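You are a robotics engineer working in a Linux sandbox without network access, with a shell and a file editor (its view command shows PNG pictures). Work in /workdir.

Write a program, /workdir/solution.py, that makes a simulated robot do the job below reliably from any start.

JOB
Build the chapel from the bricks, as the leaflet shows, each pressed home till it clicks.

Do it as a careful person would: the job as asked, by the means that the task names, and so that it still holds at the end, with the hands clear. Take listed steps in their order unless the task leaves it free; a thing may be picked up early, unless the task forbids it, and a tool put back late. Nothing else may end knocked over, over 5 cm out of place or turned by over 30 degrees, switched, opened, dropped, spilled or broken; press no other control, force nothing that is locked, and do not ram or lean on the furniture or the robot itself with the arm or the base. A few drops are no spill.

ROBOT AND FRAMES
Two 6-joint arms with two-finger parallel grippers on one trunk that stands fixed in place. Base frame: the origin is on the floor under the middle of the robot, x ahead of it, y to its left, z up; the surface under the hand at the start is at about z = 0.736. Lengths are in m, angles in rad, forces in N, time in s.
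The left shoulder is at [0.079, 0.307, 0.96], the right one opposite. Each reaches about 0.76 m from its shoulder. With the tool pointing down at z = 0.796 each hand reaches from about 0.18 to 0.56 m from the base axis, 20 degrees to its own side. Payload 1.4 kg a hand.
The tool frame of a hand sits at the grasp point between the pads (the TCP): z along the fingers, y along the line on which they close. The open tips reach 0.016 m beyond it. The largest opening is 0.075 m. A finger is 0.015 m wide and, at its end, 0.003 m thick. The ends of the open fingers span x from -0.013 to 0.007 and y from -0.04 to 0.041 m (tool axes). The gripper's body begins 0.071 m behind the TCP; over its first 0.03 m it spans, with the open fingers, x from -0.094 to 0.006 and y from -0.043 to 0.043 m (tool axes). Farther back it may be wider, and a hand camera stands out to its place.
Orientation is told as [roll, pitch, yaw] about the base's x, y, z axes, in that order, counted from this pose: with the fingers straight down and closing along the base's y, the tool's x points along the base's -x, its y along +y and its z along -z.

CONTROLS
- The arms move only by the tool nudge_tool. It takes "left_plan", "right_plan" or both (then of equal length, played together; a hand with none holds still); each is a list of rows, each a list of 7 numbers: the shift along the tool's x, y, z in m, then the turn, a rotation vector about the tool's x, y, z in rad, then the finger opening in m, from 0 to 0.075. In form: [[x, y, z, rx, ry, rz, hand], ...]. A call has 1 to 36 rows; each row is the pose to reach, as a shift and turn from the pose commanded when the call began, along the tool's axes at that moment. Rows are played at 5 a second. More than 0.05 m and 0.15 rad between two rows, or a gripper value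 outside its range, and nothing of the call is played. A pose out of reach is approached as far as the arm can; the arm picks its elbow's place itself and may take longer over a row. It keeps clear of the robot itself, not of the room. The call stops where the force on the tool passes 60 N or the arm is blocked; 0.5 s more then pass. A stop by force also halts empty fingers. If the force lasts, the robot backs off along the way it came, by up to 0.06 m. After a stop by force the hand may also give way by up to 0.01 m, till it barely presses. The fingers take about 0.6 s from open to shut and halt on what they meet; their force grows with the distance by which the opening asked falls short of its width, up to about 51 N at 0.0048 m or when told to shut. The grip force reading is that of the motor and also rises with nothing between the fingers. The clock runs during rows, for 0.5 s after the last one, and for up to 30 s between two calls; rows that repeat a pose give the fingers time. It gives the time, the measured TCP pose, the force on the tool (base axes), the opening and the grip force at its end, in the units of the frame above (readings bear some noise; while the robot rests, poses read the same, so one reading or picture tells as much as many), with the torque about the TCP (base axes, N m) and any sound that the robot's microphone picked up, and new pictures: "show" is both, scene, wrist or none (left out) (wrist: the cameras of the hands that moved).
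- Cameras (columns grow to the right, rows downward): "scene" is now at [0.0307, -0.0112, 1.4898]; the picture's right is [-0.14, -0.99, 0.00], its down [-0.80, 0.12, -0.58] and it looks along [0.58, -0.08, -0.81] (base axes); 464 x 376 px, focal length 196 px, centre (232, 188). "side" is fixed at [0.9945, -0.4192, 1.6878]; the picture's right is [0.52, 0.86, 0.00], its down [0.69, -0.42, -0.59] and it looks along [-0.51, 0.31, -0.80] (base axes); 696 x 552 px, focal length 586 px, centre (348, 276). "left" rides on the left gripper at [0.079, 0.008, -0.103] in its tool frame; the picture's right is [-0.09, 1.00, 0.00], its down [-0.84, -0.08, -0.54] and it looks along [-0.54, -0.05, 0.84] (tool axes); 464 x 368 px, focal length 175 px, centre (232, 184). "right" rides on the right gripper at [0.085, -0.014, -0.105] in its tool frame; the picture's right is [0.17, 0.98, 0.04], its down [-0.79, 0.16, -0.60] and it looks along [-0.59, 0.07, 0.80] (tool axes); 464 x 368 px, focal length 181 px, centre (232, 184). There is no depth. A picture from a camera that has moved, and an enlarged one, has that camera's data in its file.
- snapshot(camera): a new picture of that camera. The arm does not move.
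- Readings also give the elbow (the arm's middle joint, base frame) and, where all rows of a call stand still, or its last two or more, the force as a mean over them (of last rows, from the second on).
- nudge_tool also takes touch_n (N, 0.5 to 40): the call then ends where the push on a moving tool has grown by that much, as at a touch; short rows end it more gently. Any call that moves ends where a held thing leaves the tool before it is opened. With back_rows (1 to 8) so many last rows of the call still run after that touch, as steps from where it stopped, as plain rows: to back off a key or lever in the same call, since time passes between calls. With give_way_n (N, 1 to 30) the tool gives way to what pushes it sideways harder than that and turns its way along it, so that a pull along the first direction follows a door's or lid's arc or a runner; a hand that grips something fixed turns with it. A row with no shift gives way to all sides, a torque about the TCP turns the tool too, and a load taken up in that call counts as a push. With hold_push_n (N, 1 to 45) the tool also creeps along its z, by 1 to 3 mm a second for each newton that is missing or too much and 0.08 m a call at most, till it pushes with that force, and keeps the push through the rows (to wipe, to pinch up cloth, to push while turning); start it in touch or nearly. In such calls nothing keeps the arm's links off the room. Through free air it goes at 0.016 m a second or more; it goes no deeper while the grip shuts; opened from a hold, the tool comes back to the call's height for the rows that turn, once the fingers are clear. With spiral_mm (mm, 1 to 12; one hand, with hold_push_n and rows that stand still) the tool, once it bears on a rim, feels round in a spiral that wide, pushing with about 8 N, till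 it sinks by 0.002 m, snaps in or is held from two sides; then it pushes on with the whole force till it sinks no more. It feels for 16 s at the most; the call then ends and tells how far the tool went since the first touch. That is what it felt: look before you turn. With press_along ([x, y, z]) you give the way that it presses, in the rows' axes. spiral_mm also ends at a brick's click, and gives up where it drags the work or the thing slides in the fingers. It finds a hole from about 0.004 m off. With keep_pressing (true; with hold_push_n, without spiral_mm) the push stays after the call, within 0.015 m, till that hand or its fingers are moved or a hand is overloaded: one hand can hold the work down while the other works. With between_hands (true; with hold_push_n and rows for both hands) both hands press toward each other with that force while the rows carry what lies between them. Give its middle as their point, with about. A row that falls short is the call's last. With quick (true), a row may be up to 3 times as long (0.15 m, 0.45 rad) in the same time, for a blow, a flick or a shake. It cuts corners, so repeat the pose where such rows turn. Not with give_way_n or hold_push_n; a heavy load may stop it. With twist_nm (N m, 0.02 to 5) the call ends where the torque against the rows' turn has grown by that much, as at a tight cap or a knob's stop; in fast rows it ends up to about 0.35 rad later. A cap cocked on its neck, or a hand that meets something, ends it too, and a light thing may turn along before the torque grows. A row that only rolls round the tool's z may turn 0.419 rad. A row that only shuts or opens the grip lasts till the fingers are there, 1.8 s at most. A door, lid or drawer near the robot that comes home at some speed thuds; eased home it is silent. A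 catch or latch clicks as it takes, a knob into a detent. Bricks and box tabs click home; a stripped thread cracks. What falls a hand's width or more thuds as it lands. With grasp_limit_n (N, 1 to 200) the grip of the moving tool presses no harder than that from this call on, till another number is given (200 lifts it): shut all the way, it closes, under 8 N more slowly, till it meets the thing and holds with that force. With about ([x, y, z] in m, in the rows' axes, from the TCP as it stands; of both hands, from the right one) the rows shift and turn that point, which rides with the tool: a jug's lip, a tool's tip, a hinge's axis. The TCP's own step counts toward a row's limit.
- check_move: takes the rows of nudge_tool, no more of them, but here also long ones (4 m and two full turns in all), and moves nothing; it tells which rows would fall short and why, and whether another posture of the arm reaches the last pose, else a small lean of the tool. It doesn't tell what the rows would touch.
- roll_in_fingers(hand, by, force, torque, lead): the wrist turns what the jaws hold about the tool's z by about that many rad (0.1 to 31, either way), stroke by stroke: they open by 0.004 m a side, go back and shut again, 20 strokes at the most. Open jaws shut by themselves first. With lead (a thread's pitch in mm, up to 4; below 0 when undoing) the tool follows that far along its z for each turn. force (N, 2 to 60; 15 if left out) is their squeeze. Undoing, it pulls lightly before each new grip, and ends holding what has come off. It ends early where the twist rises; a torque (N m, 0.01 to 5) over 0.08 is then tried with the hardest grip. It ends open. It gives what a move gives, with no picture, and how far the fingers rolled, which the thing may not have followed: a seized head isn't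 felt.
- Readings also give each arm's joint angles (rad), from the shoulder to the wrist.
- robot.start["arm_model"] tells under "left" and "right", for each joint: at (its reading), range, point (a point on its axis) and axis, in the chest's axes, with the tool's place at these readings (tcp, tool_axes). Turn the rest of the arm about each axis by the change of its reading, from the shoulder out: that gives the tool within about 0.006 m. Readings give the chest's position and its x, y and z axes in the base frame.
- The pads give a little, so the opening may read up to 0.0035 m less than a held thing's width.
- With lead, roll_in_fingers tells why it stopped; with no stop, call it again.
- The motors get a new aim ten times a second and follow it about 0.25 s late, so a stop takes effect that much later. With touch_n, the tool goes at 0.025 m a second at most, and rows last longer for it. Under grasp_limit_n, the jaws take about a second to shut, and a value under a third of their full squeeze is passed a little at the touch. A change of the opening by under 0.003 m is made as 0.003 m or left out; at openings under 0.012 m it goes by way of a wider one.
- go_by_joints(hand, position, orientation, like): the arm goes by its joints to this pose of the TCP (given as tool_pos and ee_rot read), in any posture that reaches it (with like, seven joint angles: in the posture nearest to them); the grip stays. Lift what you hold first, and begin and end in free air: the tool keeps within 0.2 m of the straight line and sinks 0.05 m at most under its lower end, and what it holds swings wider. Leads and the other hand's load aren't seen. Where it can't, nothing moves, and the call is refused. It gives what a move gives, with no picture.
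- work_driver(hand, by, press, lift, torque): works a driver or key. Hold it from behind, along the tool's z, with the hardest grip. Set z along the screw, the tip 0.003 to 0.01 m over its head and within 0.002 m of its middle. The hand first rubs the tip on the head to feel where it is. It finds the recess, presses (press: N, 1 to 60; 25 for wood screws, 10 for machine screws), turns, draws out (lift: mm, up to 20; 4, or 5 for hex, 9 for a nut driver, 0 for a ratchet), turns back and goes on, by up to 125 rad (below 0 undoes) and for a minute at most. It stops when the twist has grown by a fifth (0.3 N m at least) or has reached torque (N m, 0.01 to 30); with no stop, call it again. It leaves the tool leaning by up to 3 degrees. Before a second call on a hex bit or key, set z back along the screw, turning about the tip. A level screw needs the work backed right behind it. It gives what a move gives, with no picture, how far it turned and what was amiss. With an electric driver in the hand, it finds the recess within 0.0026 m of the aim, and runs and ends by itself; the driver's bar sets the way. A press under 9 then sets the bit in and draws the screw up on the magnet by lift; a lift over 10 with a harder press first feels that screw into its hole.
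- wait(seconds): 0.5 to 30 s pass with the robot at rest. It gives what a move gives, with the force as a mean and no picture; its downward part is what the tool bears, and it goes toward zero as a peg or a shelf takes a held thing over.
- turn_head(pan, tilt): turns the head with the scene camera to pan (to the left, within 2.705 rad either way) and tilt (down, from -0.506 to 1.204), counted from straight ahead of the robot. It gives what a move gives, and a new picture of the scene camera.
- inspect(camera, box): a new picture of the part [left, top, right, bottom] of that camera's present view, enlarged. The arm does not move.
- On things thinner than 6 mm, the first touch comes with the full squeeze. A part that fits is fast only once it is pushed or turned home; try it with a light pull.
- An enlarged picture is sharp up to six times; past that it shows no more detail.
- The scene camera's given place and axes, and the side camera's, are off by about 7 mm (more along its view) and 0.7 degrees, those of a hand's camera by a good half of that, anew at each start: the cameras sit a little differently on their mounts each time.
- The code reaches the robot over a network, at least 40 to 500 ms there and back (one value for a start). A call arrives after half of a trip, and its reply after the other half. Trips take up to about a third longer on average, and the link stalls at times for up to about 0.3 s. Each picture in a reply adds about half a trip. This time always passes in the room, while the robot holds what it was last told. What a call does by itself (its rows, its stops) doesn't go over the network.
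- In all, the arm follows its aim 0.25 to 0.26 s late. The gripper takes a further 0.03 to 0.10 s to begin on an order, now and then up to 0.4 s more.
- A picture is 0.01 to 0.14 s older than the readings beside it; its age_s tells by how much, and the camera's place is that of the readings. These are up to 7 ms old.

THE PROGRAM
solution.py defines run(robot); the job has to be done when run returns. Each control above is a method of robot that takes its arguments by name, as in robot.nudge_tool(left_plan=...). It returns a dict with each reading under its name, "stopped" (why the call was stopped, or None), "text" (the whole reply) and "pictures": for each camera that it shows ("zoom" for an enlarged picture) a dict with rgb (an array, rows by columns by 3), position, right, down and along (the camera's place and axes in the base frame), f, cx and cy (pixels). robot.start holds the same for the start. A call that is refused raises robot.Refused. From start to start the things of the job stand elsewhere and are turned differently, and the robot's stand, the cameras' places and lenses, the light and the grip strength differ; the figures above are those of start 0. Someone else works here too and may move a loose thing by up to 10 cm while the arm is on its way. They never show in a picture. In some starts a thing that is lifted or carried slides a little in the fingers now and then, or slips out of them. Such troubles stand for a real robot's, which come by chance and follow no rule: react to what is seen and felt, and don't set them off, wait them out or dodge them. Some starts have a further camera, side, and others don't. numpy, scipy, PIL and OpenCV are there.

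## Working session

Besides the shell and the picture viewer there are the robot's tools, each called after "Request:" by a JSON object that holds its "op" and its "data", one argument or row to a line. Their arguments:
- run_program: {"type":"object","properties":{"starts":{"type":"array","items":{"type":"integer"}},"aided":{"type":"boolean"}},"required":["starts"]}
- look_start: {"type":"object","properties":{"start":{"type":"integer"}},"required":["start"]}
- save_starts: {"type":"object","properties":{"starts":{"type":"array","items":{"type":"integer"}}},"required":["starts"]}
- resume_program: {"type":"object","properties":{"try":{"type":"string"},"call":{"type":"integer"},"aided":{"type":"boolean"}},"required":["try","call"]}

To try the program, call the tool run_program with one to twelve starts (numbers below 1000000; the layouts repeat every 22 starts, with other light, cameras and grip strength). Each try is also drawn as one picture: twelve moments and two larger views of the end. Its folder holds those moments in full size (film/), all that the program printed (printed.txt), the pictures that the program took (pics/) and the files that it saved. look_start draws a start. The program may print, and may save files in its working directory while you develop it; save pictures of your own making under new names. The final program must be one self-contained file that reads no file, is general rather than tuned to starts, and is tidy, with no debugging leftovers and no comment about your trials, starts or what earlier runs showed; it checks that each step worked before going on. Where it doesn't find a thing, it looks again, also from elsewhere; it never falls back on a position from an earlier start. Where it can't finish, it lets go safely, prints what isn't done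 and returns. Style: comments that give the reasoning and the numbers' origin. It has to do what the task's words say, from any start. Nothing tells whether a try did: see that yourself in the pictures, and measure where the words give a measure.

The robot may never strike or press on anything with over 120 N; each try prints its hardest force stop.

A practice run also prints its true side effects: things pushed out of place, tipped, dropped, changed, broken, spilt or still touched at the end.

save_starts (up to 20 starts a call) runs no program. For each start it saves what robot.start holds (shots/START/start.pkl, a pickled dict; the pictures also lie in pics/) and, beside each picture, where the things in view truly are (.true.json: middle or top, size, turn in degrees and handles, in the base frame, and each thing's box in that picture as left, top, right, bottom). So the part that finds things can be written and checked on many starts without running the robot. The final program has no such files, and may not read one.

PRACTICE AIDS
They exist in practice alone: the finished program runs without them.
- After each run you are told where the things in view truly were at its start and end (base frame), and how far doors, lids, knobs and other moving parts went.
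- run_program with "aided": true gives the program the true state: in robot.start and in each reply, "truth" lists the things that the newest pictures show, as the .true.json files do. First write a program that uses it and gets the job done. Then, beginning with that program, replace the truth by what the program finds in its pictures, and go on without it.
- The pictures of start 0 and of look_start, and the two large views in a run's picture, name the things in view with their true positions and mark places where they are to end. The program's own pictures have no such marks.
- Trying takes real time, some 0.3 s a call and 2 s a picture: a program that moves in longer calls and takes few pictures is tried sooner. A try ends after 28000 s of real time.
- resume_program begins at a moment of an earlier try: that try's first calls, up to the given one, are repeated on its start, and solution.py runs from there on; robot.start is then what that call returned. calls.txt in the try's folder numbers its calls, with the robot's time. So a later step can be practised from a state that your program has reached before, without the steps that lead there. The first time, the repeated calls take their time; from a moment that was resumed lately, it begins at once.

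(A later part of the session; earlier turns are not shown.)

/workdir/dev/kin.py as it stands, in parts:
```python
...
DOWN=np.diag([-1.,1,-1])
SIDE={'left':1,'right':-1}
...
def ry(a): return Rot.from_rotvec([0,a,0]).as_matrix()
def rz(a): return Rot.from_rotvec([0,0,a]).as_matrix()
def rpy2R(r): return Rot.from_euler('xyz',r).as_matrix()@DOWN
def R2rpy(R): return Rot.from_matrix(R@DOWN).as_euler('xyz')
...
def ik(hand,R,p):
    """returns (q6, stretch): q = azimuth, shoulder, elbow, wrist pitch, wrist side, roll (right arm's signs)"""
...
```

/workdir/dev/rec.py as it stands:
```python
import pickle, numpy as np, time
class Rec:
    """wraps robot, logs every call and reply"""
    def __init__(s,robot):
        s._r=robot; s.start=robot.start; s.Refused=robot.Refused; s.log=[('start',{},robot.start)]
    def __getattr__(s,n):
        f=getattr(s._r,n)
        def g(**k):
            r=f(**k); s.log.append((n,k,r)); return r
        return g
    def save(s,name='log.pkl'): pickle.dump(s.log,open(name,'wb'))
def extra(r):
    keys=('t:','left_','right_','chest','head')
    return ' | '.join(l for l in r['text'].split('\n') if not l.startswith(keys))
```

Request:
{"op": "run_program", "data": {
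  "starts": [2],
  "aided": true
}}

```text
start 2: the program ran to its end; ended at 90 s after 95 calls; force stops 0; side effects: none; picture: runs/005_start2/film.png
truly, at the start (base frame, m): green base plate middle [0.422, 0.015, 0.751], turned 93.0 degrees; beige two-by-two building tile middle [0.564, 0.038, 0.749], turned 155.0 degrees; brown two-by-two brick middle [0.277, -0.092, 0.758], turned -11.0 degrees; grey two-by-three brick middle [0.365, 0.496, 0.758], turned 149.0 degrees; grey two-by-three brick middle [0.455, 0.299, 0.758], turned -98.0 degrees; blue two-by-three brick middle [0.449, -0.345, 0.758], turned -74.0 degrees; brown two-by-two brick middle [0.585, 0.241, 0.758], turned 98.0 degrees; purple two-by-three brick middle [0.605, -0.029, 0.758], turned -139.0 degrees; white two-by-four brick middle [0.374, -0.386, 0.758], turned -137.0 degrees; white two-by-four brick middle [0.515, -0.149, 0.758], turned -159.0 degrees; red two-by-three sloped brick middle [0.453, 0.447, 0.758], turned -108.0 degrees; white two-by-two brick middle [0.618, 0.079, 0.758], turned -164.0 degrees; red two-by-three sloped brick middle [0.542, -0.312, 0.758], turned -173.0 degrees; light blue two-by-two brick middle [0.543, 0.094, 0.758], turned -66.0 degrees; red two-by-two building plate middle [0.285, -0.153, 0.751], turned 72.0 degrees; yellow one-by-two brick middle [0.309, -0.251, 0.758], turned -97.0 degrees
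truly, at the end (base frame, m): green base plate middle [0.422, 0.015, 0.751], turned 93.0 degrees; beige two-by-two building tile middle [0.564, 0.038, 0.749], turned 155.0 degrees; brown two-by-two brick middle [0.277, -0.092, 0.758], turned -11.0 degrees; grey two-by-three brick middle [0.365, 0.496, 0.758], turned 149.0 degrees; grey two-by-three brick middle [0.455, 0.299, 0.758], turned -98.0 degrees; blue two-by-three brick middle [0.449, -0.345, 0.758], turned -74.0 degrees; brown two-by-two brick middle [0.585, 0.241, 0.758], turned 98.0 degrees; purple two-by-three brick middle [0.605, -0.029, 0.758], turned -139.0 degrees; white two-by-four brick middle [0.374, -0.386, 0.758], turned -137.0 degrees; white two-by-four brick middle [0.515, -0.149, 0.758], turned -159.0 degrees; red two-by-three sloped brick middle [0.453, 0.447, 0.758], turned -108.0 degrees; white two-by-two brick middle [0.618, 0.079, 0.758], turned -164.0 degrees; red two-by-three sloped brick middle [0.542, -0.312, 0.758], turned -173.0 degrees; light blue two-by-two brick middle [0.543, 0.094, 0.758], turned -66.0 degrees; red two-by-two building plate middle [0.285, -0.153, 0.751], turned 72.0 degrees; yellow one-by-two brick middle [0.309, -0.251, 0.758], turned -97.0 degrees
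08, 0.009, 0.009] [-0.1, 0.5, -0.3] 0.0 None right joints allow a turn about the tool's z of: [1.396, -2.793]
ax2 1 70.8 [0.4176 0.0159 0.8013] [0.008, 0.009, 0.007] [-0.7, -0.8, 0.6] 0.0 None right joints allow a turn about the tool's z of: [1.396, -2.793]
ax2 1 71.8 [0.4173 0.0162 0.8014] [0.008, 0.009, 0.009] [0.2, 0.2, 0.1] 0.0 None right joints allow a turn about the tool's z of: [1.396, -2.793]
rz 1 72.7 [0.4177 0.0159 0.8015] [0.008, 0.009, 0.007] [1.4, 1.6, 0.1] 0.0 None right joints allow a turn about the tool's z of: [1.396, -2.793]
rz 1 73.7 [0.4179 0.0165 0.8016] [0.008, 0.009, -0.01] [2.3, 1.6, -0.8] 0.0 None right joints allow a turn about the tool's z of: [1.396, -2.793]
rz 1 74.7 [0.4174 0.0162 0.8006] [0.007, 0.01, -0.026] [1.4, 1.9, -0.1] 0.0 None right joints allow a turn about the tool's z of: [1.222, -2.793]
rz 1 75.7 [0.417  0.0166 0.8002] [0.005, 0.012, -0.042] [1.4, 1.0, 0.4] 0.0 None right joints allow a turn about the tool's z of: [1.222, -2.793]
rz -1 76.7 [0.4169 0.0164 0.8001] [0.003, 0.014, -0.042] [-1.2, -0.1, 0.3] 0.0 None right joints allow a turn about the tool's z of: [1.222, -2.793]
rz -1 77.6 [0.417  0.0167 0.8002] [0.003, 0.012, -0.04] [1.6, 1.0, 0.6] 0.0 None right joints allow a turn about the tool's z of: [1.396, -2.793]
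rz -1 78.6 [0.4169 0.0165 0.8006] [0.004, 0.012, -0.03] [-2.4, -2.8, -0.6] 0.0 None right joints allow a turn about the tool's z of: [1.396, -2.793]
rz -1 79.6 [0.417  0.0165 0.8009] [0.005, 0.01, -0.018] [-1.9, -2.3, -0.9] 0.0 None right joints allow a turn about the tool's z of: [1.396, -2.793]
rz -1 80.6 [0.4182 0.0177 0.8028] [0.01, 0.003, -0.004] [-3.2, -3.2, 0.5] 0.0 None right joints allow a turn about the tool's z of: [1.396, -2.793]
rz -1 81.6 [0.4196 0.0173 0.804 ] [0.014, 0.0, 0.016] [-2.5, -2.7, -0.6] 0.0 None right joints allow a turn about the tool's z of: [1.396, -2.793]
rz 1 82.6 [0.4202 0.0179 0.8041] [0.016, -0.003, 0.016] [-1.1, -0.3, -0.8] 0.0 None right joints allow a turn about the tool's z of: [1.396, -2.793]
rz 1 83.7 [0.42   0.0177 0.8038] [0.014, -0.002, 0.014] [1.5, 1.2, 0.6] 0.0 None right joints allow a turn about the tool's z of: [1.396, -2.793]
go 84.8 [0.3999 0.0058 0.8294] [0.009, -0.005, 0.921] [2.2, 2.2, 0.6] 0.0 None 
go 87.8 [ 0.3914 -0.0045  0.8288] [-0.038, 0.026, -0.515] [2.1, 1.2, 0.5] 0.0 None 
right hand would fall short: row 1 (row 1: joint 4 at its end (1 is at the shoulder); short by 0.171 m and 0.0 rad; no clear posture reaches the last pose from here)
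```

```bash
cd /workdir; d=$(ls -d runs/* | tail -1); cut -c1-150 $d/printed.txt | sed 's/ None $//'; python3 -c "
import cv2,numpy as np,glob
f=[x for x in sorted(glob.glob('$d/pics/*.png')) if '000_' not in x]
ims=[cv2.imread(x) for x in f]
print(f)
while len(ims)%4: ims.append(ims[0]*0)
cv2.imwrite('tmp/a.png',np.vstack([np.hstack(ims[i:i+4]) for i in range(0,len(ims),4)]))
"
```

```text
go 2.6 [ 0.3929 -0.0029  0.8612] [0.002, 0.024, 0.025] [-1.9, -2.6, -0.1] 0.075
w 4.2 [ 0.3948 -0.0014  0.8628] [0.004, 0.014, 0.015] [-2.9, -1.3, 0.2] 0.075
w 6.8 [ 0.3948 -0.0014  0.8628] [0.004, 0.014, 0.015] [-3.4, -1.7, -0.3] 0.075
go 7.9 [0.4104 0.0103 0.8013] [-0.011, 0.035, 0.014] [-3.0, -3.3, -0.8] 0.075
w 9.4 [0.4132 0.012  0.8028] [-0.003, 0.025, 0.014] [-2.1, -2.1, 0.7] 0.075
grip 10.9 [0.4134 0.0119 0.8028] [-0.003, 0.025, 0.014] [-2.0, -1.2, -0.6] 0.0322 None right joints allow a turn about the tool's z of: [1.396, -2.793
grip 12.3 [0.4139 0.0132 0.8027] [0.0, 0.021, 0.012] [-2.3, -1.2, -0.2] 0.0 None right joints allow a turn about the tool's z of: [1.396, -2.793]
ax0 1 13.4 [0.4144 0.0137 0.8027] [0.002, 0.018, 0.012] [0.1, -1.1, -0.3] 0.0 None right joints allow a turn about the tool's z of: [1.396, -2.793]
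ax0 1 14.4 [0.4155 0.0154 0.8026] [0.005, 0.012, 0.012] [1.5, 0.7, -0.7] 0.0 None right joints allow a turn about the tool's z of: [1.396, -2.793]
ax0 1 15.4 [0.4145 0.0151 0.8013] [0.004, 0.014, 0.011] [0.9, 0.9, 0.4] 0.0 None right joints allow a turn about the tool's z of: [1.396, -2.793]
ax0 1 16.4 [0.4146 0.0152 0.8013] [0.006, 0.014, 0.011] [3.1, 1.0, -0.7] 0.0 None right joints allow a turn about the tool's z of: [1.396, -2.793]
ax0 1 17.4 [0.4129 0.0141 0.7984] [0.0, 0.019, 0.011] [2.8, 1.4, 0.2] 0.0 None right joints allow a turn about the tool's z of: [1.396, -2.793]
ax0 1 18.3 [0.4111 0.0131 0.7951] [-0.004, 0.024, 0.01] [2.4, 1.5, -0.5] 0.0 None right joints allow a turn about the tool's z of: [1.396, -2.793]
ax0 -1 19.3 [0.4111 0.0131 0.7951] [-0.004, 0.024, 0.009] [2.5, 1.3, 0.0] 0.0 None right joints allow a turn about the tool's z of: [1.396, -2.793]
ax0 -1 20.3 [0.4112 0.0129 0.7951] [-0.004, 0.024, 0.009] [0.1, 0.5, -1.4] 0.0 None right joints allow a turn about the tool's z of: [1.396, -2.793]
ax0 -1 21.3 [0.4111 0.0127 0.795 ] [-0.004, 0.024, 0.009] [-1.4, -0.8, -0.9] 0.0 None right joints allow a turn about the tool's z of: [1.396, -2.793]
ax0 -1 22.3 [0.4121 0.0131 0.7958] [-0.002, 0.023, 0.009] [-1.6, -1.5, -0.1] 0.0 None right joints allow a turn about the tool's z of: [1.396, -2.793]
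ax0 -1 23.3 [0.4144 0.0139 0.7979] [0.003, 0.016, 0.007] [-1.3, -2.1, -0.5] 0.0 None right joints allow a turn about the tool's z of: [1.396, -2.793]
ax0 -1 24.2 [0.4179 0.0159 0.8008] [0.012, 0.003, 0.007] [-2.2, -1.9, -0.8] 0.0 None right joints allow a turn about the tool's z of: [1.396, -2.793]
ax0 -1 25.2 [0.4198 0.0175 0.8033] [0.017, -0.004, 0.007] [-3.3, -1.5, -0.7] 0.0 None right joints allow a turn about the tool's z of: [1.396, -2.793]
ax0 -1 26.4 [0.4227 0.019  0.8075] [0.023, -0.01, 0.007] [-3.6, -2.0, -0.2] 0.0 None right joints allow a turn about the tool's z of: [1.396, -2.793]
ax0 -1 27.4 [0.4235 0.0197 0.8095] [0.026, -0.016, 0.007] [-3.2, -2.4, 0.1] 0.0 None right joints allow a turn about the tool's z of: [1.396, -2.793]
ax0 -1 28.3 [0.4246 0.0201 0.8094] [0.026, -0.014, 0.005] [-3.6, -2.5, 0.3] 0.0 None right joints allow a turn about the tool's z of: [1.396, -2.793]
ax0 1 29.3 [0.4246 0.0204 0.8095] [0.026, -0.016, 0.007] [-2.2, -1.5, -0.5] 0.0 None right joints allow a turn about the tool's z of: [1.396, -2.793]
ax0 1 30.3 [0.4248 0.0205 0.8096] [0.028, -0.016, 0.005] [0.2, 0.4, 1.7] 0.0 None right joints allow a turn about the tool's z of: [1.396, -2.793]
ax0 1 31.3 [0.4246 0.0206 0.8095] [0.028, -0.016, 0.007] [1.5, 0.2, 0.8] 0.0 None right joints allow a turn about the tool's z of: [1.396, -2.793]
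ax0 1 32.2 [0.4206 0.0184 0.8062] [0.017, -0.003, 0.007] [0.8, 0.3, -0.6] 0.0 None right joints allow a turn about the tool's z of: [1.396, -2.793]
ax1 1 33.2 [0.4202 0.0188 0.8061] [0.017, -0.003, 0.008] [-0.4, 0.4, 0.5] 0.0 None right joints allow a turn about the tool's z of: [1.396, -2.793]
ax1 1 34.2 [0.4199 0.0194 0.806 ] [0.017, -0.003, 0.008] [-1.1, -0.5, -0.2] 0.0 None right joints allow a turn about the tool's z of: [1.396, -2.793]
ax1 1 35.2 [0.4198 0.0193 0.8059] [0.017, -0.002, 0.008] [-2.5, -1.3, -0.3] 0.0 None right joints allow a turn about the tool's z of: [1.396, -2.793]
ax1 1 36.2 [0.4195 0.0195 0.8059] [0.017, -0.002, 0.01] [-2.6, -3.0, -0.6] 0.0 None right joints allow a turn about the tool's z of: [1.396, -2.793]
ax1 1 37.2 [0.42   0.0202 0.8068] [0.019, -0.005, 0.01] [-4.5, -2.3, -0.3] 0.0 None right joints allow a turn about the tool's z of: [1.396, -2.793]
ax1 1 38.2 [0.423  0.0226 0.8097] [0.028, -0.015, 0.011] [-3.2, -2.9, -0.2] 0.0 None right joints allow a turn about the tool's z of: [1.396, -2.793]
ax1 -1 39.2 [0.4229 0.0226 0.8097] [0.028, -0.015, 0.011] [-3.1, -2.7, 0.8] 0.0 None right joints allow a turn about the tool's z of: [1.396, -2.793]
ax1 -1 40.2 [0.4234 0.0227 0.8098] [0.028, -0.017, 0.011] [-1.2, 0.5, 1.1] 0.0 None right joints allow a turn about the tool's z of: [1.396, -2.793]
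ax1 -1 41.1 [0.4237 0.0222 0.8098] [0.028, -0.017, 0.009] [-0.7, 0.1, 0.2] 0.0 None right joints allow a turn about the tool's z of: [1.396, -2.793]
ax1 -1 42.2 [0.4237 0.0222 0.8098] [0.028, -0.017, 0.009] [0.0, -0.5, 0.2] 0.0 None right joints allow a turn about the tool's z of: [1.396, -2.793]
ax1 -1 43.1 [0.422  0.0199 0.8075] [0.023, -0.009, 0.008] [1.5, 0.9, 1.1] 0.0 None right joints allow a turn about the tool's z of: [1.396, -2.793]
ax1 -1 44.1 [0.4198 0.0181 0.8052] [0.016, 0.0, 0.009] [1.7, 1.0, 0.0] 0.0 None right joints allow a turn about the tool's z of: [1.396, -2.793]
ax1 -1 45.1 [0.4201 0.0177 0.8052] [0.016, 0.0, 0.007] [1.3, 1.6, 0.9] 0.0 None right joints allow a turn about the tool's z of: [1.396, -2.793]
ax1 -1 46.1 [0.4165 0.0144 0.801 ] [0.005, 0.014, 0.007] [1.2, 1.8, 0.1] 0.0 None right joints allow a turn about the tool's z of: [1.396, -2.793]
ax1 -1 47.1 [0.4163 0.0138 0.7992] [0.004, 0.016, 0.005] [2.0, 2.6, -0.1] 0.0 None right joints allow a turn about the tool's z of: [1.396, -2.793]
ax1 -1 48.0 [0.4164 0.0137 0.7992] [0.004, 0.016, 0.005] [1.1, 1.3, 0.3] 0.0 None right joints allow a turn about the tool's z of: [1.396, -2.793]
ax1 1 49.0 [0.4163 0.0138 0.7992] [0.004, 0.016, 0.005] [0.8, 0.7, 0.8] 0.0 None right joints allow a turn about the tool's z of: [1.396, -2.793]
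ax1 1 50.0 [0.416  0.014  0.7992] [0.004, 0.016, 0.007] [0.0, -0.5, 0.6] 0.0 None right joints allow a turn about the tool's z of: [1.396, -2.793]
ax1 1 51.0 [0.4154 0.0141 0.7993] [0.002, 0.016, 0.007] [-1.2, -1.2, 0.1] 0.0 None right joints allow a turn about the tool's z of: [1.396, -2.793]
ax1 1 52.0 [0.4154 0.014  0.7993] [0.002, 0.017, 0.007] [-2.0, -1.6, 0.0] 0.0 None right joints allow a turn about the tool's z of: [1.396, -2.793]
ax2 1 53.0 [0.4152 0.014  0.7994] [0.002, 0.017, 0.007] [-1.1, -1.8, 0.1] 0.0 None right joints allow a turn about the tool's z of: [1.396, -2.793]
ax2 1 53.9 [0.4151 0.014  0.7994] [0.002, 0.017, 0.007] [-0.9, -1.7, 0.3] 0.0 None right joints allow a turn about the tool's z of: [1.396, -2.793]
ax2 1 54.9 [0.4151 0.014  0.7994] [0.002, 0.017, 0.007] [-2.1, -1.4, 0.0] 0.0 None right joints allow a turn about the tool's z of: [1.396, -2.793]
ax2 1 55.9 [0.415  0.014  0.7995] [0.002, 0.017, 0.007] [-2.7, -0.3, 0.3] 0.0 None right joints allow a turn about the tool's z of: [1.396, -2.793]
ax2 1 56.9 [0.4161 0.0146 0.8007] [0.004, 0.014, 0.007] [-3.0, -1.6, -0.1] 0.0 None right joints allow a turn about the tool's z of: [1.396, -2.793]
ax2 1 57.9 [0.417  0.0156 0.8019] [0.007, 0.011, 0.007] [-1.2, -2.5, -0.3] 0.0 None right joints allow a turn about the tool's z of: [1.396, -2.793]
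ax2 -1 58.9 [0.417  0.0157 0.8019] [0.007, 0.011, 0.007] [-1.8, -0.7, -0.5] 0.0 None right joints allow a turn about the tool's z of: [1.396, -2.793]
ax2 -1 59.9 [0.417  0.0157 0.8019] [0.007, 0.011, 0.007] [-1.0, -1.0, -0.9] 0.0 None right joints allow a turn about the tool's z of: [1.396, -2.793]
ax2 -1 60.9 [0.4171 0.0158 0.8018] [0.007, 0.011, 0.007] [-1.4, -1.4, -0.7] 0.0 None right joints allow a turn about the tool's z of: [1.396, -2.793]
ax2 -1 61.9 [0.4171 0.0159 0.8018] [0.007, 0.009, 0.007] [-1.7, -0.7, -1.1] 0.0 None right joints allow a turn about the tool's z of: [1.396, -2.793]
ax2 -1 62.9 [0.4172 0.0159 0.8017] [0.007, 0.009, 0.007] [-1.5, -1.5, 0.5] 0.0 None right joints allow a turn about the tool's z of: [1.396, -2.793]
ax2 -1 63.8 [0.4176 0.0158 0.8014] [0.008, 0.009, 0.007] [-1.1, 0.6, -0.6] 0.0 None right joints allow a turn about the tool's z of: [1.396, -2.793]
ax2 -1 64.9 [0.4174 0.0161 0.8014] [0.008, 0.009, 0.009] [-1.3, -0.1, 0.1] 0.0 None right joints allow a turn about the tool's z of: [1.396, -2.793]
ax2 -1 65.9 [0.4174 0.0161 0.8013] [0.008, 0.009, 0.007] [-1.1, -2.7, 0.0] 0.0 None right joints allow a turn about the tool's z of: [1.396, -2.793]
ax2 -1 66.8 [0.4174 0.0161 0.8013] [0.008, 0.009, 0.007] [-2.5, -0.2, -0.1] 0.0 None right joints allow a turn about the tool's z of: [1.396, -2.793]
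ax2 -1 67.8 [0.4174 0.0162 0.8012] [0.008, 0.009, 0.007] [-1.8, -1.6, 0.7] 0.0 None right joints allow a turn about the tool's z of: [1.396, -2.793]
ax2 1 68.8 [0.4174 0.0162 0.8012] [0.008, 0.009, 0.007] [-1.7, -0.4, 0.3] 0.0 None right joints allow a turn about the tool's z of: [1.396, -2.793]
ax2 1 69.8 [0.4173 0.0163 0.8014] [0.008, 0.009, 0.009] [-0.1, 0.5, -0.3] 0.0 None right joints allow a turn about the tool's z of: [1.396, -2.793]
ax2 1 70.8 [0.4176 0.0159 0.8013] [0.008, 0.009, 0.007] [-0.7, -0.8, 0.6] 0.0 None right joints allow a turn about the tool's z of: [1.396, -2.793]
ax2 1 71.8 [0.4173 0.0162 0.8014] [0.008, 0.009, 0.009] [0.2, 0.2, 0.1] 0.0 None right joints allow a turn about the tool's z of: [1.396, -2.793]
rz 1 72.7 [0.4177 0.0159 0.8015] [0.008, 0.009, 0.007] [1.4, 1.6, 0.1] 0.0 None right joints allow a turn about the tool's z of: [1.396, -2.793]
rz 1 73.7 [0.4179 0.0165 0.8016] [0.008, 0.009, -0.01] [2.3, 1.6, -0.8] 0.0 None right joints allow a turn about the tool's z of: [1.396, -2.793]
rz 1 74.7 [0.4174 0.0162 0.8006] [0.007, 0.01, -0.026] [1.4, 1.9, -0.1] 0.0 None right joints allow a turn about the tool's z of: [1.222, -2.793]
rz 1 75.7 [0.417  0.0166 0.8002] [0.005, 0.012, -0.042] [1.4, 1.0, 0.4] 0.0 None right joints allow a turn about the tool's z of: [1.222, -2.793]
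rz -1 76.7 [0.4169 0.0164 0.8001] [0.003, 0.014, -0.042] [-1.2, -0.1, 0.3] 0.0 None right joints allow a turn about the tool's z of: [1.222, -2.793]
rz -1 77.6 [0.417  0.0167 0.8002] [0.003, 0.012, -0.04] [1.6, 1.0, 0.6] 0.0 None right joints allow a turn about the tool's z of: [1.396, -2.793]
rz -1 78.6 [0.4169 0.0165 0.8006] [0.004, 0.012, -0.03] [-2.4, -2.8, -0.6] 0.0 None right joints allow a turn about the tool's z of: [1.396, -2.793]
rz -1 79.6 [0.417  0.0165 0.8009] [0.005, 0.01, -0.018] [-1.9, -2.3, -0.9] 0.0 None right joints allow a turn about the tool's z of: [1.396, -2.793]
rz -1 80.6 [0.4182 0.0177 0.8028] [0.01, 0.003, -0.004] [-3.2, -3.2, 0.5] 0.0 None right joints allow a turn about the tool's z of: [1.396, -2.793]
rz -1 81.6 [0.4196 0.0173 0.804 ] [0.014, 0.0, 0.016] [-2.5, -2.7, -0.6] 0.0 None right joints allow a turn about the tool's z of: [1.396, -2.793]
rz 1 82.6 [0.4202 0.0179 0.8041] [0.016, -0.003, 0.016] [-1.1, -0.3, -0.8] 0.0 None right joints allow a turn about the tool's z of: [1.396, -2.793]
rz 1 83.7 [0.42   0.0177 0.8038] [0.014, -0.002, 0.014] [1.5, 1.2, 0.6] 0.0 None right joints allow a turn about the tool's z of: [1.396, -2.793]
go 84.8 [0.3999 0.0058 0.8294] [0.009, -0.005, 0.921] [2.2, 2.2, 0.6] 0.0
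go 87.8 [ 0.3914 -0.0045  0.8288] [-0.038, 0.026, -0.515] [2.1, 1.2, 0.5] 0.0
right hand would fall short: row 1 (row 1: joint 4 at its end (1 is at the shoulder); short by 0.171 m and 0.0 rad; no clear posture reaches the last 
['runs/005_start2/pics/006_right.png', 'runs/005_start2/pics/007_zoom.png', 'runs/005_start2/pics/010_right.png', 'runs/005_start2/pics/011_zoom.png', 'runs/005_start2/pics/013_zoom.png', 'runs/005_start2/pics/014_zoom.png', 'runs/005_start2/pics/017_zoom.png', 'runs/005_start2/pics/018_zoom.png', 'runs/005_start2/pics/105_zoom.png', 'runs/005_start2/pics/109_zoom.png']
```

View /workdir/tmp/a.png

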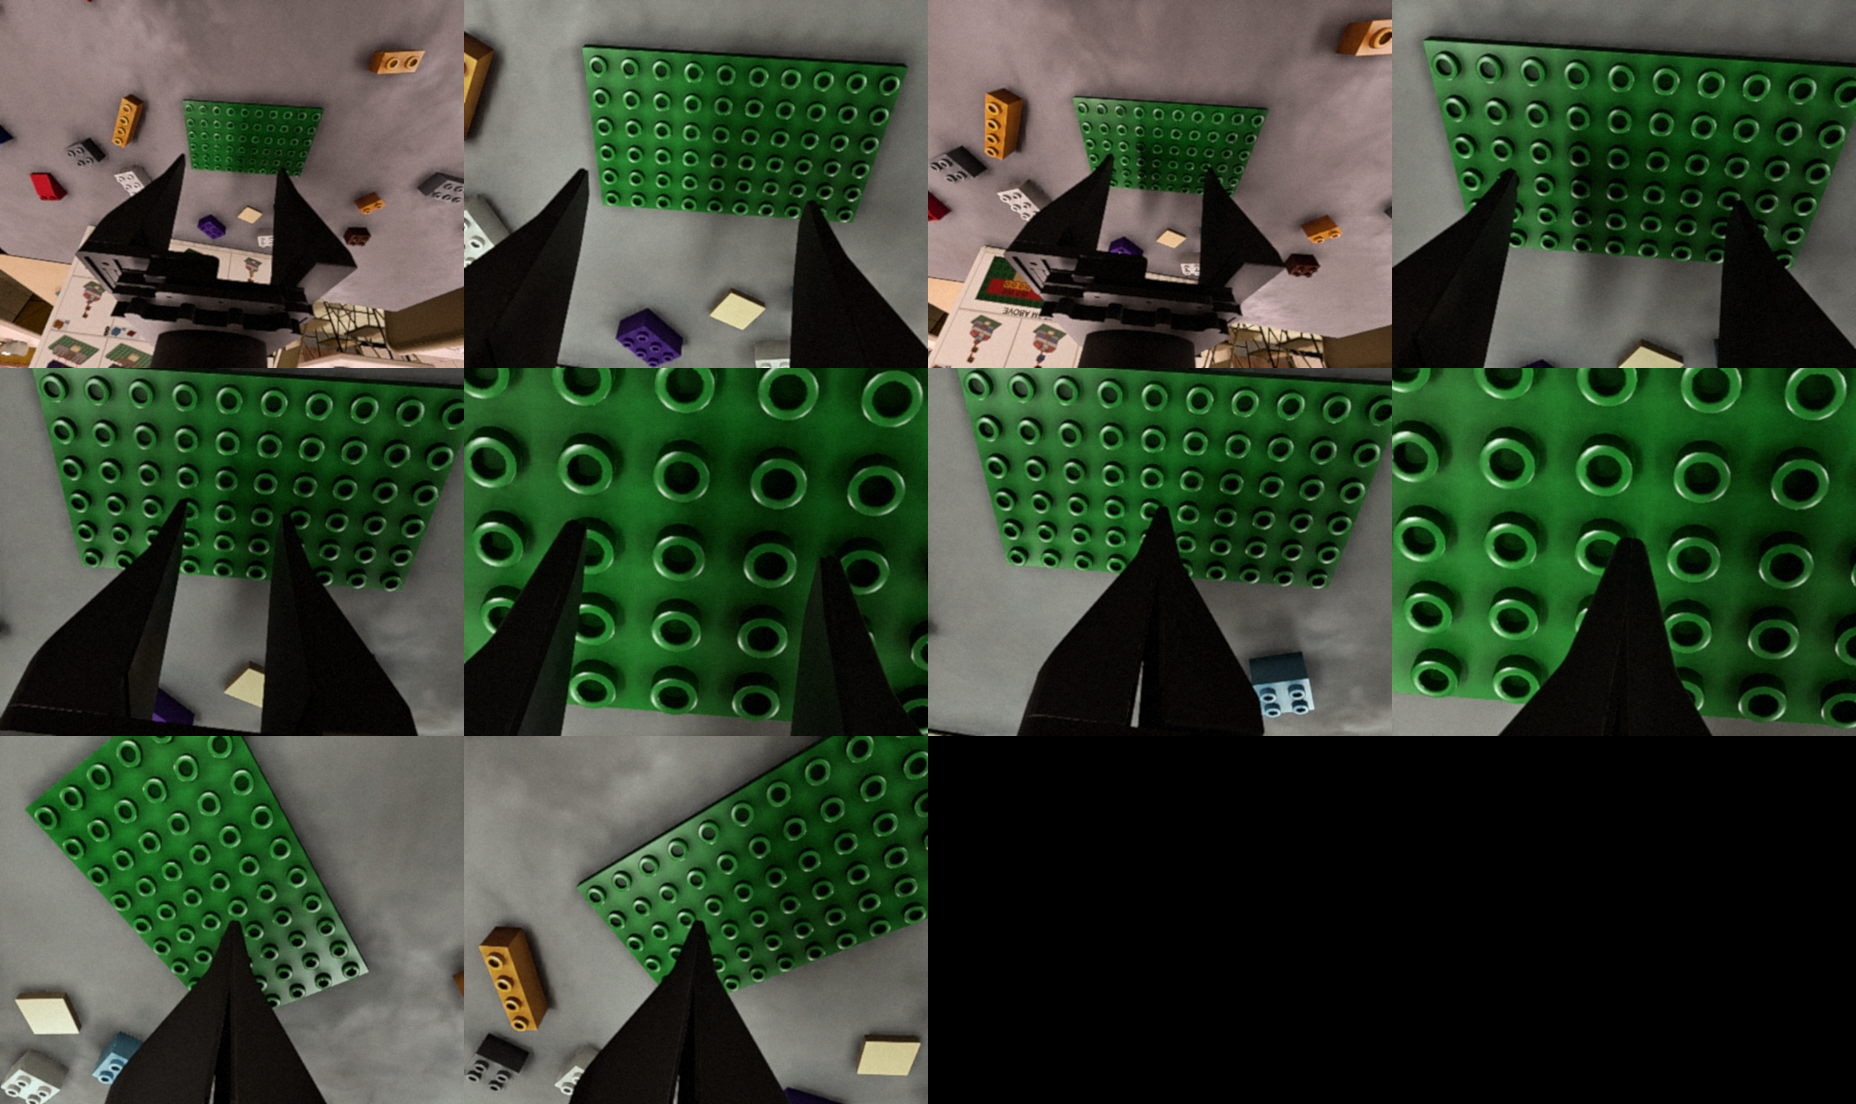

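```bash
cd /workdir; cat > tmp/j.py <<'E'
import sys,pickle,json,glob,collections
sys.path.insert(0,'dev')
from kin import *
np.set_printoptions(precision=0,suppress=True,linewidth=170)
log=pickle.load(open('runs/005_start2/log.pkl','rb'))
h='right'
import matplotlib
E
python3 -c "import matplotlib" ; cat > tmp/j.py <<'E'
import sys,pickle,json,glob,collections
sys.path.insert(0,'dev')
from kin import *
np.set_printoptions(precision=0,suppress=True,linewidth=170)
log=pickle.load(open('runs/005_start2/log.pkl','rb'))
h='right'; rows=[]
for n,k,r in log:
    if n=='go_by_joints' and k['hand']==h: R=rpy2R(k['orientation']);p=np.array(k['position'])
    elif n=='nudge_tool':
        v=np.array(k[h+'_plan'][-1]); p=p+R@v[:3]; R=R@Rot.from_rotvec(v[3:6]).as_matrix()
    elif n!='wait': continue
    qc,_=ik(h,R,p); qm=np.array(r[h+'_joint angles'])[[0,1,3,4,5,6]]
    rows.append((qc,qm))
q0=rows[4][0]
for i,(qc,qm) in enumerate(rows):
    if i<26 or i>66: print(i,(qc-q0)*1000,(qm-qc)*1000)
H=collections.defaultdict(list)
for s in range(22):
    for t in json.load(open(f'shots/{s}/pics/000_side.true.json'))['things']:
        H[t['size'][2]].append((t['foot_top_z'][1]-t['foot_top_z'][0],2*(t['centre'][2]-t['foot_top_z'][0])))
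for k,v in H.items(): print(k,np.round(np.mean(v,0)*1e3,2).tolist())
E
python3 tmp/j.py; python3 -c "
import cv2,numpy as np
a=cv2.imread('runs/005_start2/pics/014_zoom.png');b=cv2.imread('runs/005_start2/pics/018_zoom.png')
g=lambda x:(255*(cv2.resize(x,None,fx=3,fy=3,interpolation=cv2.INTER_CUBIC)/255.)**0.55).astype('uint8')
cv2.imwrite('tmp/a.png',np.hstack([g(a[70:330,40:270]),g(b[70:330,140:340])]))"
```

```text
0 [   1. -200.  144.   56.    0.    1.] [ -0. -15.  29.   5. -16. -24.]
1 [   1. -200.  144.   56.    0.    1.] [  2. -15.  21.   5. -12. -14.]
2 [   1. -200.  144.   56.    0.    1.] [  2. -15.  21.   5. -12. -14.]
3 [0. 0. 0. 0. 0. 0.] [  1. -14.  29.  19. -12. -13.]
4 [0. 0. 0. 0. 0. 0.] [  1. -14.  20.  14. -12. -13.]
5 [0. 0. 0. 0. 0. 0.] [  1. -14.  20.  14. -12. -13.]
6 [0. 0. 0. 0. 0. 0.] [  1. -14.  20.  11. -12. -11.]
7 [ 1. -6. 12. -6.  0.  1.] [ -0.  -9.  11.  12. -12. -12.]
8 [  2. -12.  23. -11.   0.   2.] [  0.  -3.  -1.  11. -12. -12.]
9 [  4. -17.  34. -17.   0.   4.] [  1.   3.  -7.  13. -12. -12.]
10 [  5. -23.  45. -22.   0.   5.] [ -0.   8. -18.  18. -12. -13.]
11 [  6. -28.  55. -27.   0.   6.] [ -1.  14. -16.  17. -12. -12.]
12 [  7. -34.  66. -32.   0.   7.] [ -3.  17. -11.  15. -12. -14.]
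13 [  6. -28.  55. -27.   0.   6.] [ -1.  12.  -0.  10. -12. -12.]
14 [  5. -23.  45. -22.   0.   5.] [ -0.   8.  10.   4. -12. -11.]
15 [  4. -17.  34. -17.   0.   4.] [  1.   3.  19.   1. -12. -10.]
16 [  2. -12.  23. -11.   0.   2.] [  0.  -3.  27.  -4. -12.  -9.]
17 [ 1. -6. 12. -6.  0.  1.] [ -0.  -9.  30. -10. -12.  -7.]
18 [0. 0. 0. 0. 0. 0.] [  1. -14.  25. -14. -12.  -6.]
19 [ -1.   6. -12.   6.   0.  -1.] [  2. -20.  25. -20. -12.  -5.]
20 [ -2.  12. -24.  12.   0.  -2.] [  1. -26.  18. -15. -12.  -4.]
21 [ -4.  19. -36.  18.   0.  -4.] [  2. -32.  22. -18. -12.  -3.]
22 [ -5.  25. -49.  24.   0.  -5.] [  4. -31.  20. -18. -12.  -1.]
23 [ -4.  19. -36.  18.   0.  -4.] [  2. -25.  10. -13. -12.  -3.]
24 [ -2.  12. -24.  12.   0.  -2.] [  1. -19.  -3.  -7. -12.  -4.]
25 [ -1.   6. -12.   6.   0.  -1.] [  2. -13. -15.  -2. -12.  -5.]
67 [-1. -3.  6. -3.  0. 14.] [  2.  -4.   3.   0. -12. -20.]
68 [-2. -6. 12. -6.  0. 28.] [  1.  -1.  -3.   3. -12. -16.]
69 [-3. -9. 18. -9.  0. 42.] [  2.   2.  -5.   6. -12. -16.]
70 [ -4. -12.  24. -12.   0.  56.] [  3.   5.  -9.   9. -12. -15.]
71 [-3. -9. 18. -9.  0. 42.] [  2.   3.  -3.   8. -12.  -1.]
72 [-2. -6. 12. -6.  0. 28.] [  3.  -1.   3.   3. -11.  12.]
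73 [-1. -3.  6. -3.  0. 14.] [  2.  -3.   5.   4. -11.  17.]
74 [-0.  0.  0.  0.  0.  0.] [  1.  -6.  11.   2. -11.  20.]
75 [  1.   3.  -6.   3.   0. -14.] [  2.  -9.   7.  -1. -11.  20.]
76 [  2.   6. -12.   6.   0. -28.] [ -1. -13.   7.  -4. -11.  14.]
77 [  1.   3.  -6.   3.   0. -14.] [  2.  -9.   1.  -3. -11.   1.]
78 [-0.  0. -0.  0.  0.  0.] [  3.  -7.  -3.  -2. -11. -11.]
79 [  85. -139.  108.   30.    0. -915.] [ -2.  29. -17. -17.  -9.  78.]
80 [  85. -139.  108.   30.    0. -915.] [ -0.  29. -17. -15.  -9.  17.]
81 [ -31. -298.  403. -105.    0.  569.] [  4.  37. -16.  25.  -9. -83.]
82 [ -31. -298.  403. -105.    0.  569.] [  3.  37. -16.  14.  -9. -20.]
0.011 [10.55, 10.45]
0.006 [6.32, 6.36]
0.023 [23.32, 23.27]Traceback (most recent call last):
  File "<string>", line 1, in <module>
    import matplotlib
ModuleNotFoundError: No module named 'matplotlib'
```

View /workdir/tmp/a.png

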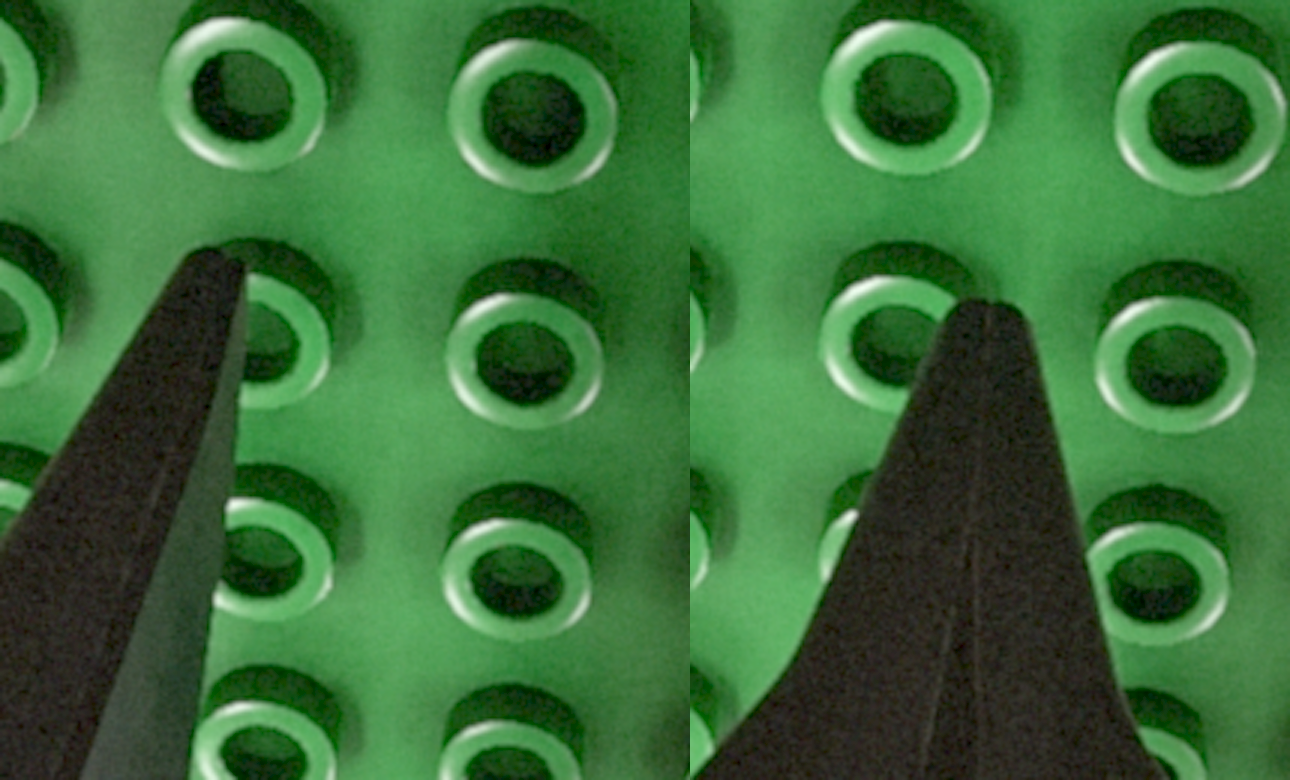

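```bash
cd /workdir; cat > solution.py <<'E'
import numpy as np, time, os, sys, pickle
sys.path.insert(0,'/workdir/dev')
from kin import *
from rec import *
def run(robot):
    robot=Rec(robot)
    try: go(robot)
    finally: robot.save()
def proj(c,p):
    d=np.array(p)-c['position']; return np.array([c['cx']+c['f']*d@c['right']/(d@c['along']),c['cy']+c['f']*d@c['down']/(d@c['along'])])
def box(c,p,F):
    u,v=proj(c,p); H,W=c['rgb'].shape[:2]; a=W/2*c['f']/F; b=H/2*c['f']/F
    u=np.clip(u,a,W-a); v=np.clip(v,b,H-b)
    return [float(x) for x in (u-a,v-b,u+a,v+b)]
def go(robot):
    for h,s in SIDE.items():
        r=robot.go_by_joints(hand=h,position=[0.12,s*0.57,1.0],orientation=[0,0,s*1.35])
    r=robot.turn_head(pan=0,tilt=0.95)
    c=r['pictures']['scene']; k=c['f']/1000
    for v in (-55,313):
        for u in (-684,-228,228,684):
            robot.inspect(camera='scene',box=[232+(u-232)*k,188+(v-188)*k,232+(u+232)*k,188+(v+188)*k])
    for y in (0.12,-0.12): robot.inspect(camera='scene',box=box(c,[0.8,y,0.88],900))
    T=robot.start['truth']
    for h,s in SIDE.items():
        # hover over some bricks
        cand=[t for t in T if 0.25<np.hypot(t['centre'][0]-.06,t['centre'][1]-.3*s)<0.52 and t['centre'][1]*s>-0.05]
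        for i,t in enumerate(cand[:4]):
            x,y,z=t['centre']; az=np.arctan2(y-.3*s,x-.06)
            yaw=az+(np.radians(t['yaw'])-az+np.pi/2)%np.pi-np.pi/2
            R=rz(yaw)@ry(-0.22)@DOWN
            try: robot.go_by_joints(hand=h,position=[x,y,z+0.085],orientation=list(R2rpy(R)))
            except robot.Refused as e: continue
            r=robot.wait(seconds=0.5)
            cc=robot.snapshot(camera=h)['pictures'][h]
            robot.inspect(camera=h,box=box(cc,t['centre'],480))
            if i==0:
                for w in (0.075,0.04,0.016,0.075):
                    r=robot.nudge_tool(**{h+'_plan':[[0,0,0,0,0,0,w]]})
                    Rt=rpy2R(r[h+'_ee_rot']); p=np.array(r[h+'_tool_pos'])
                    robot.inspect(camera=h,box=box(cc,p,600))
        robot.go_by_joints(hand=h,position=[0.3,s*0.3,0.95],orientation=[0,0,0])
        robot.go_by_joints(hand=h,position=[0.12,s*0.57,1.0],orientation=[0,0,s*1.35])
E
```

```text
(no output)
```

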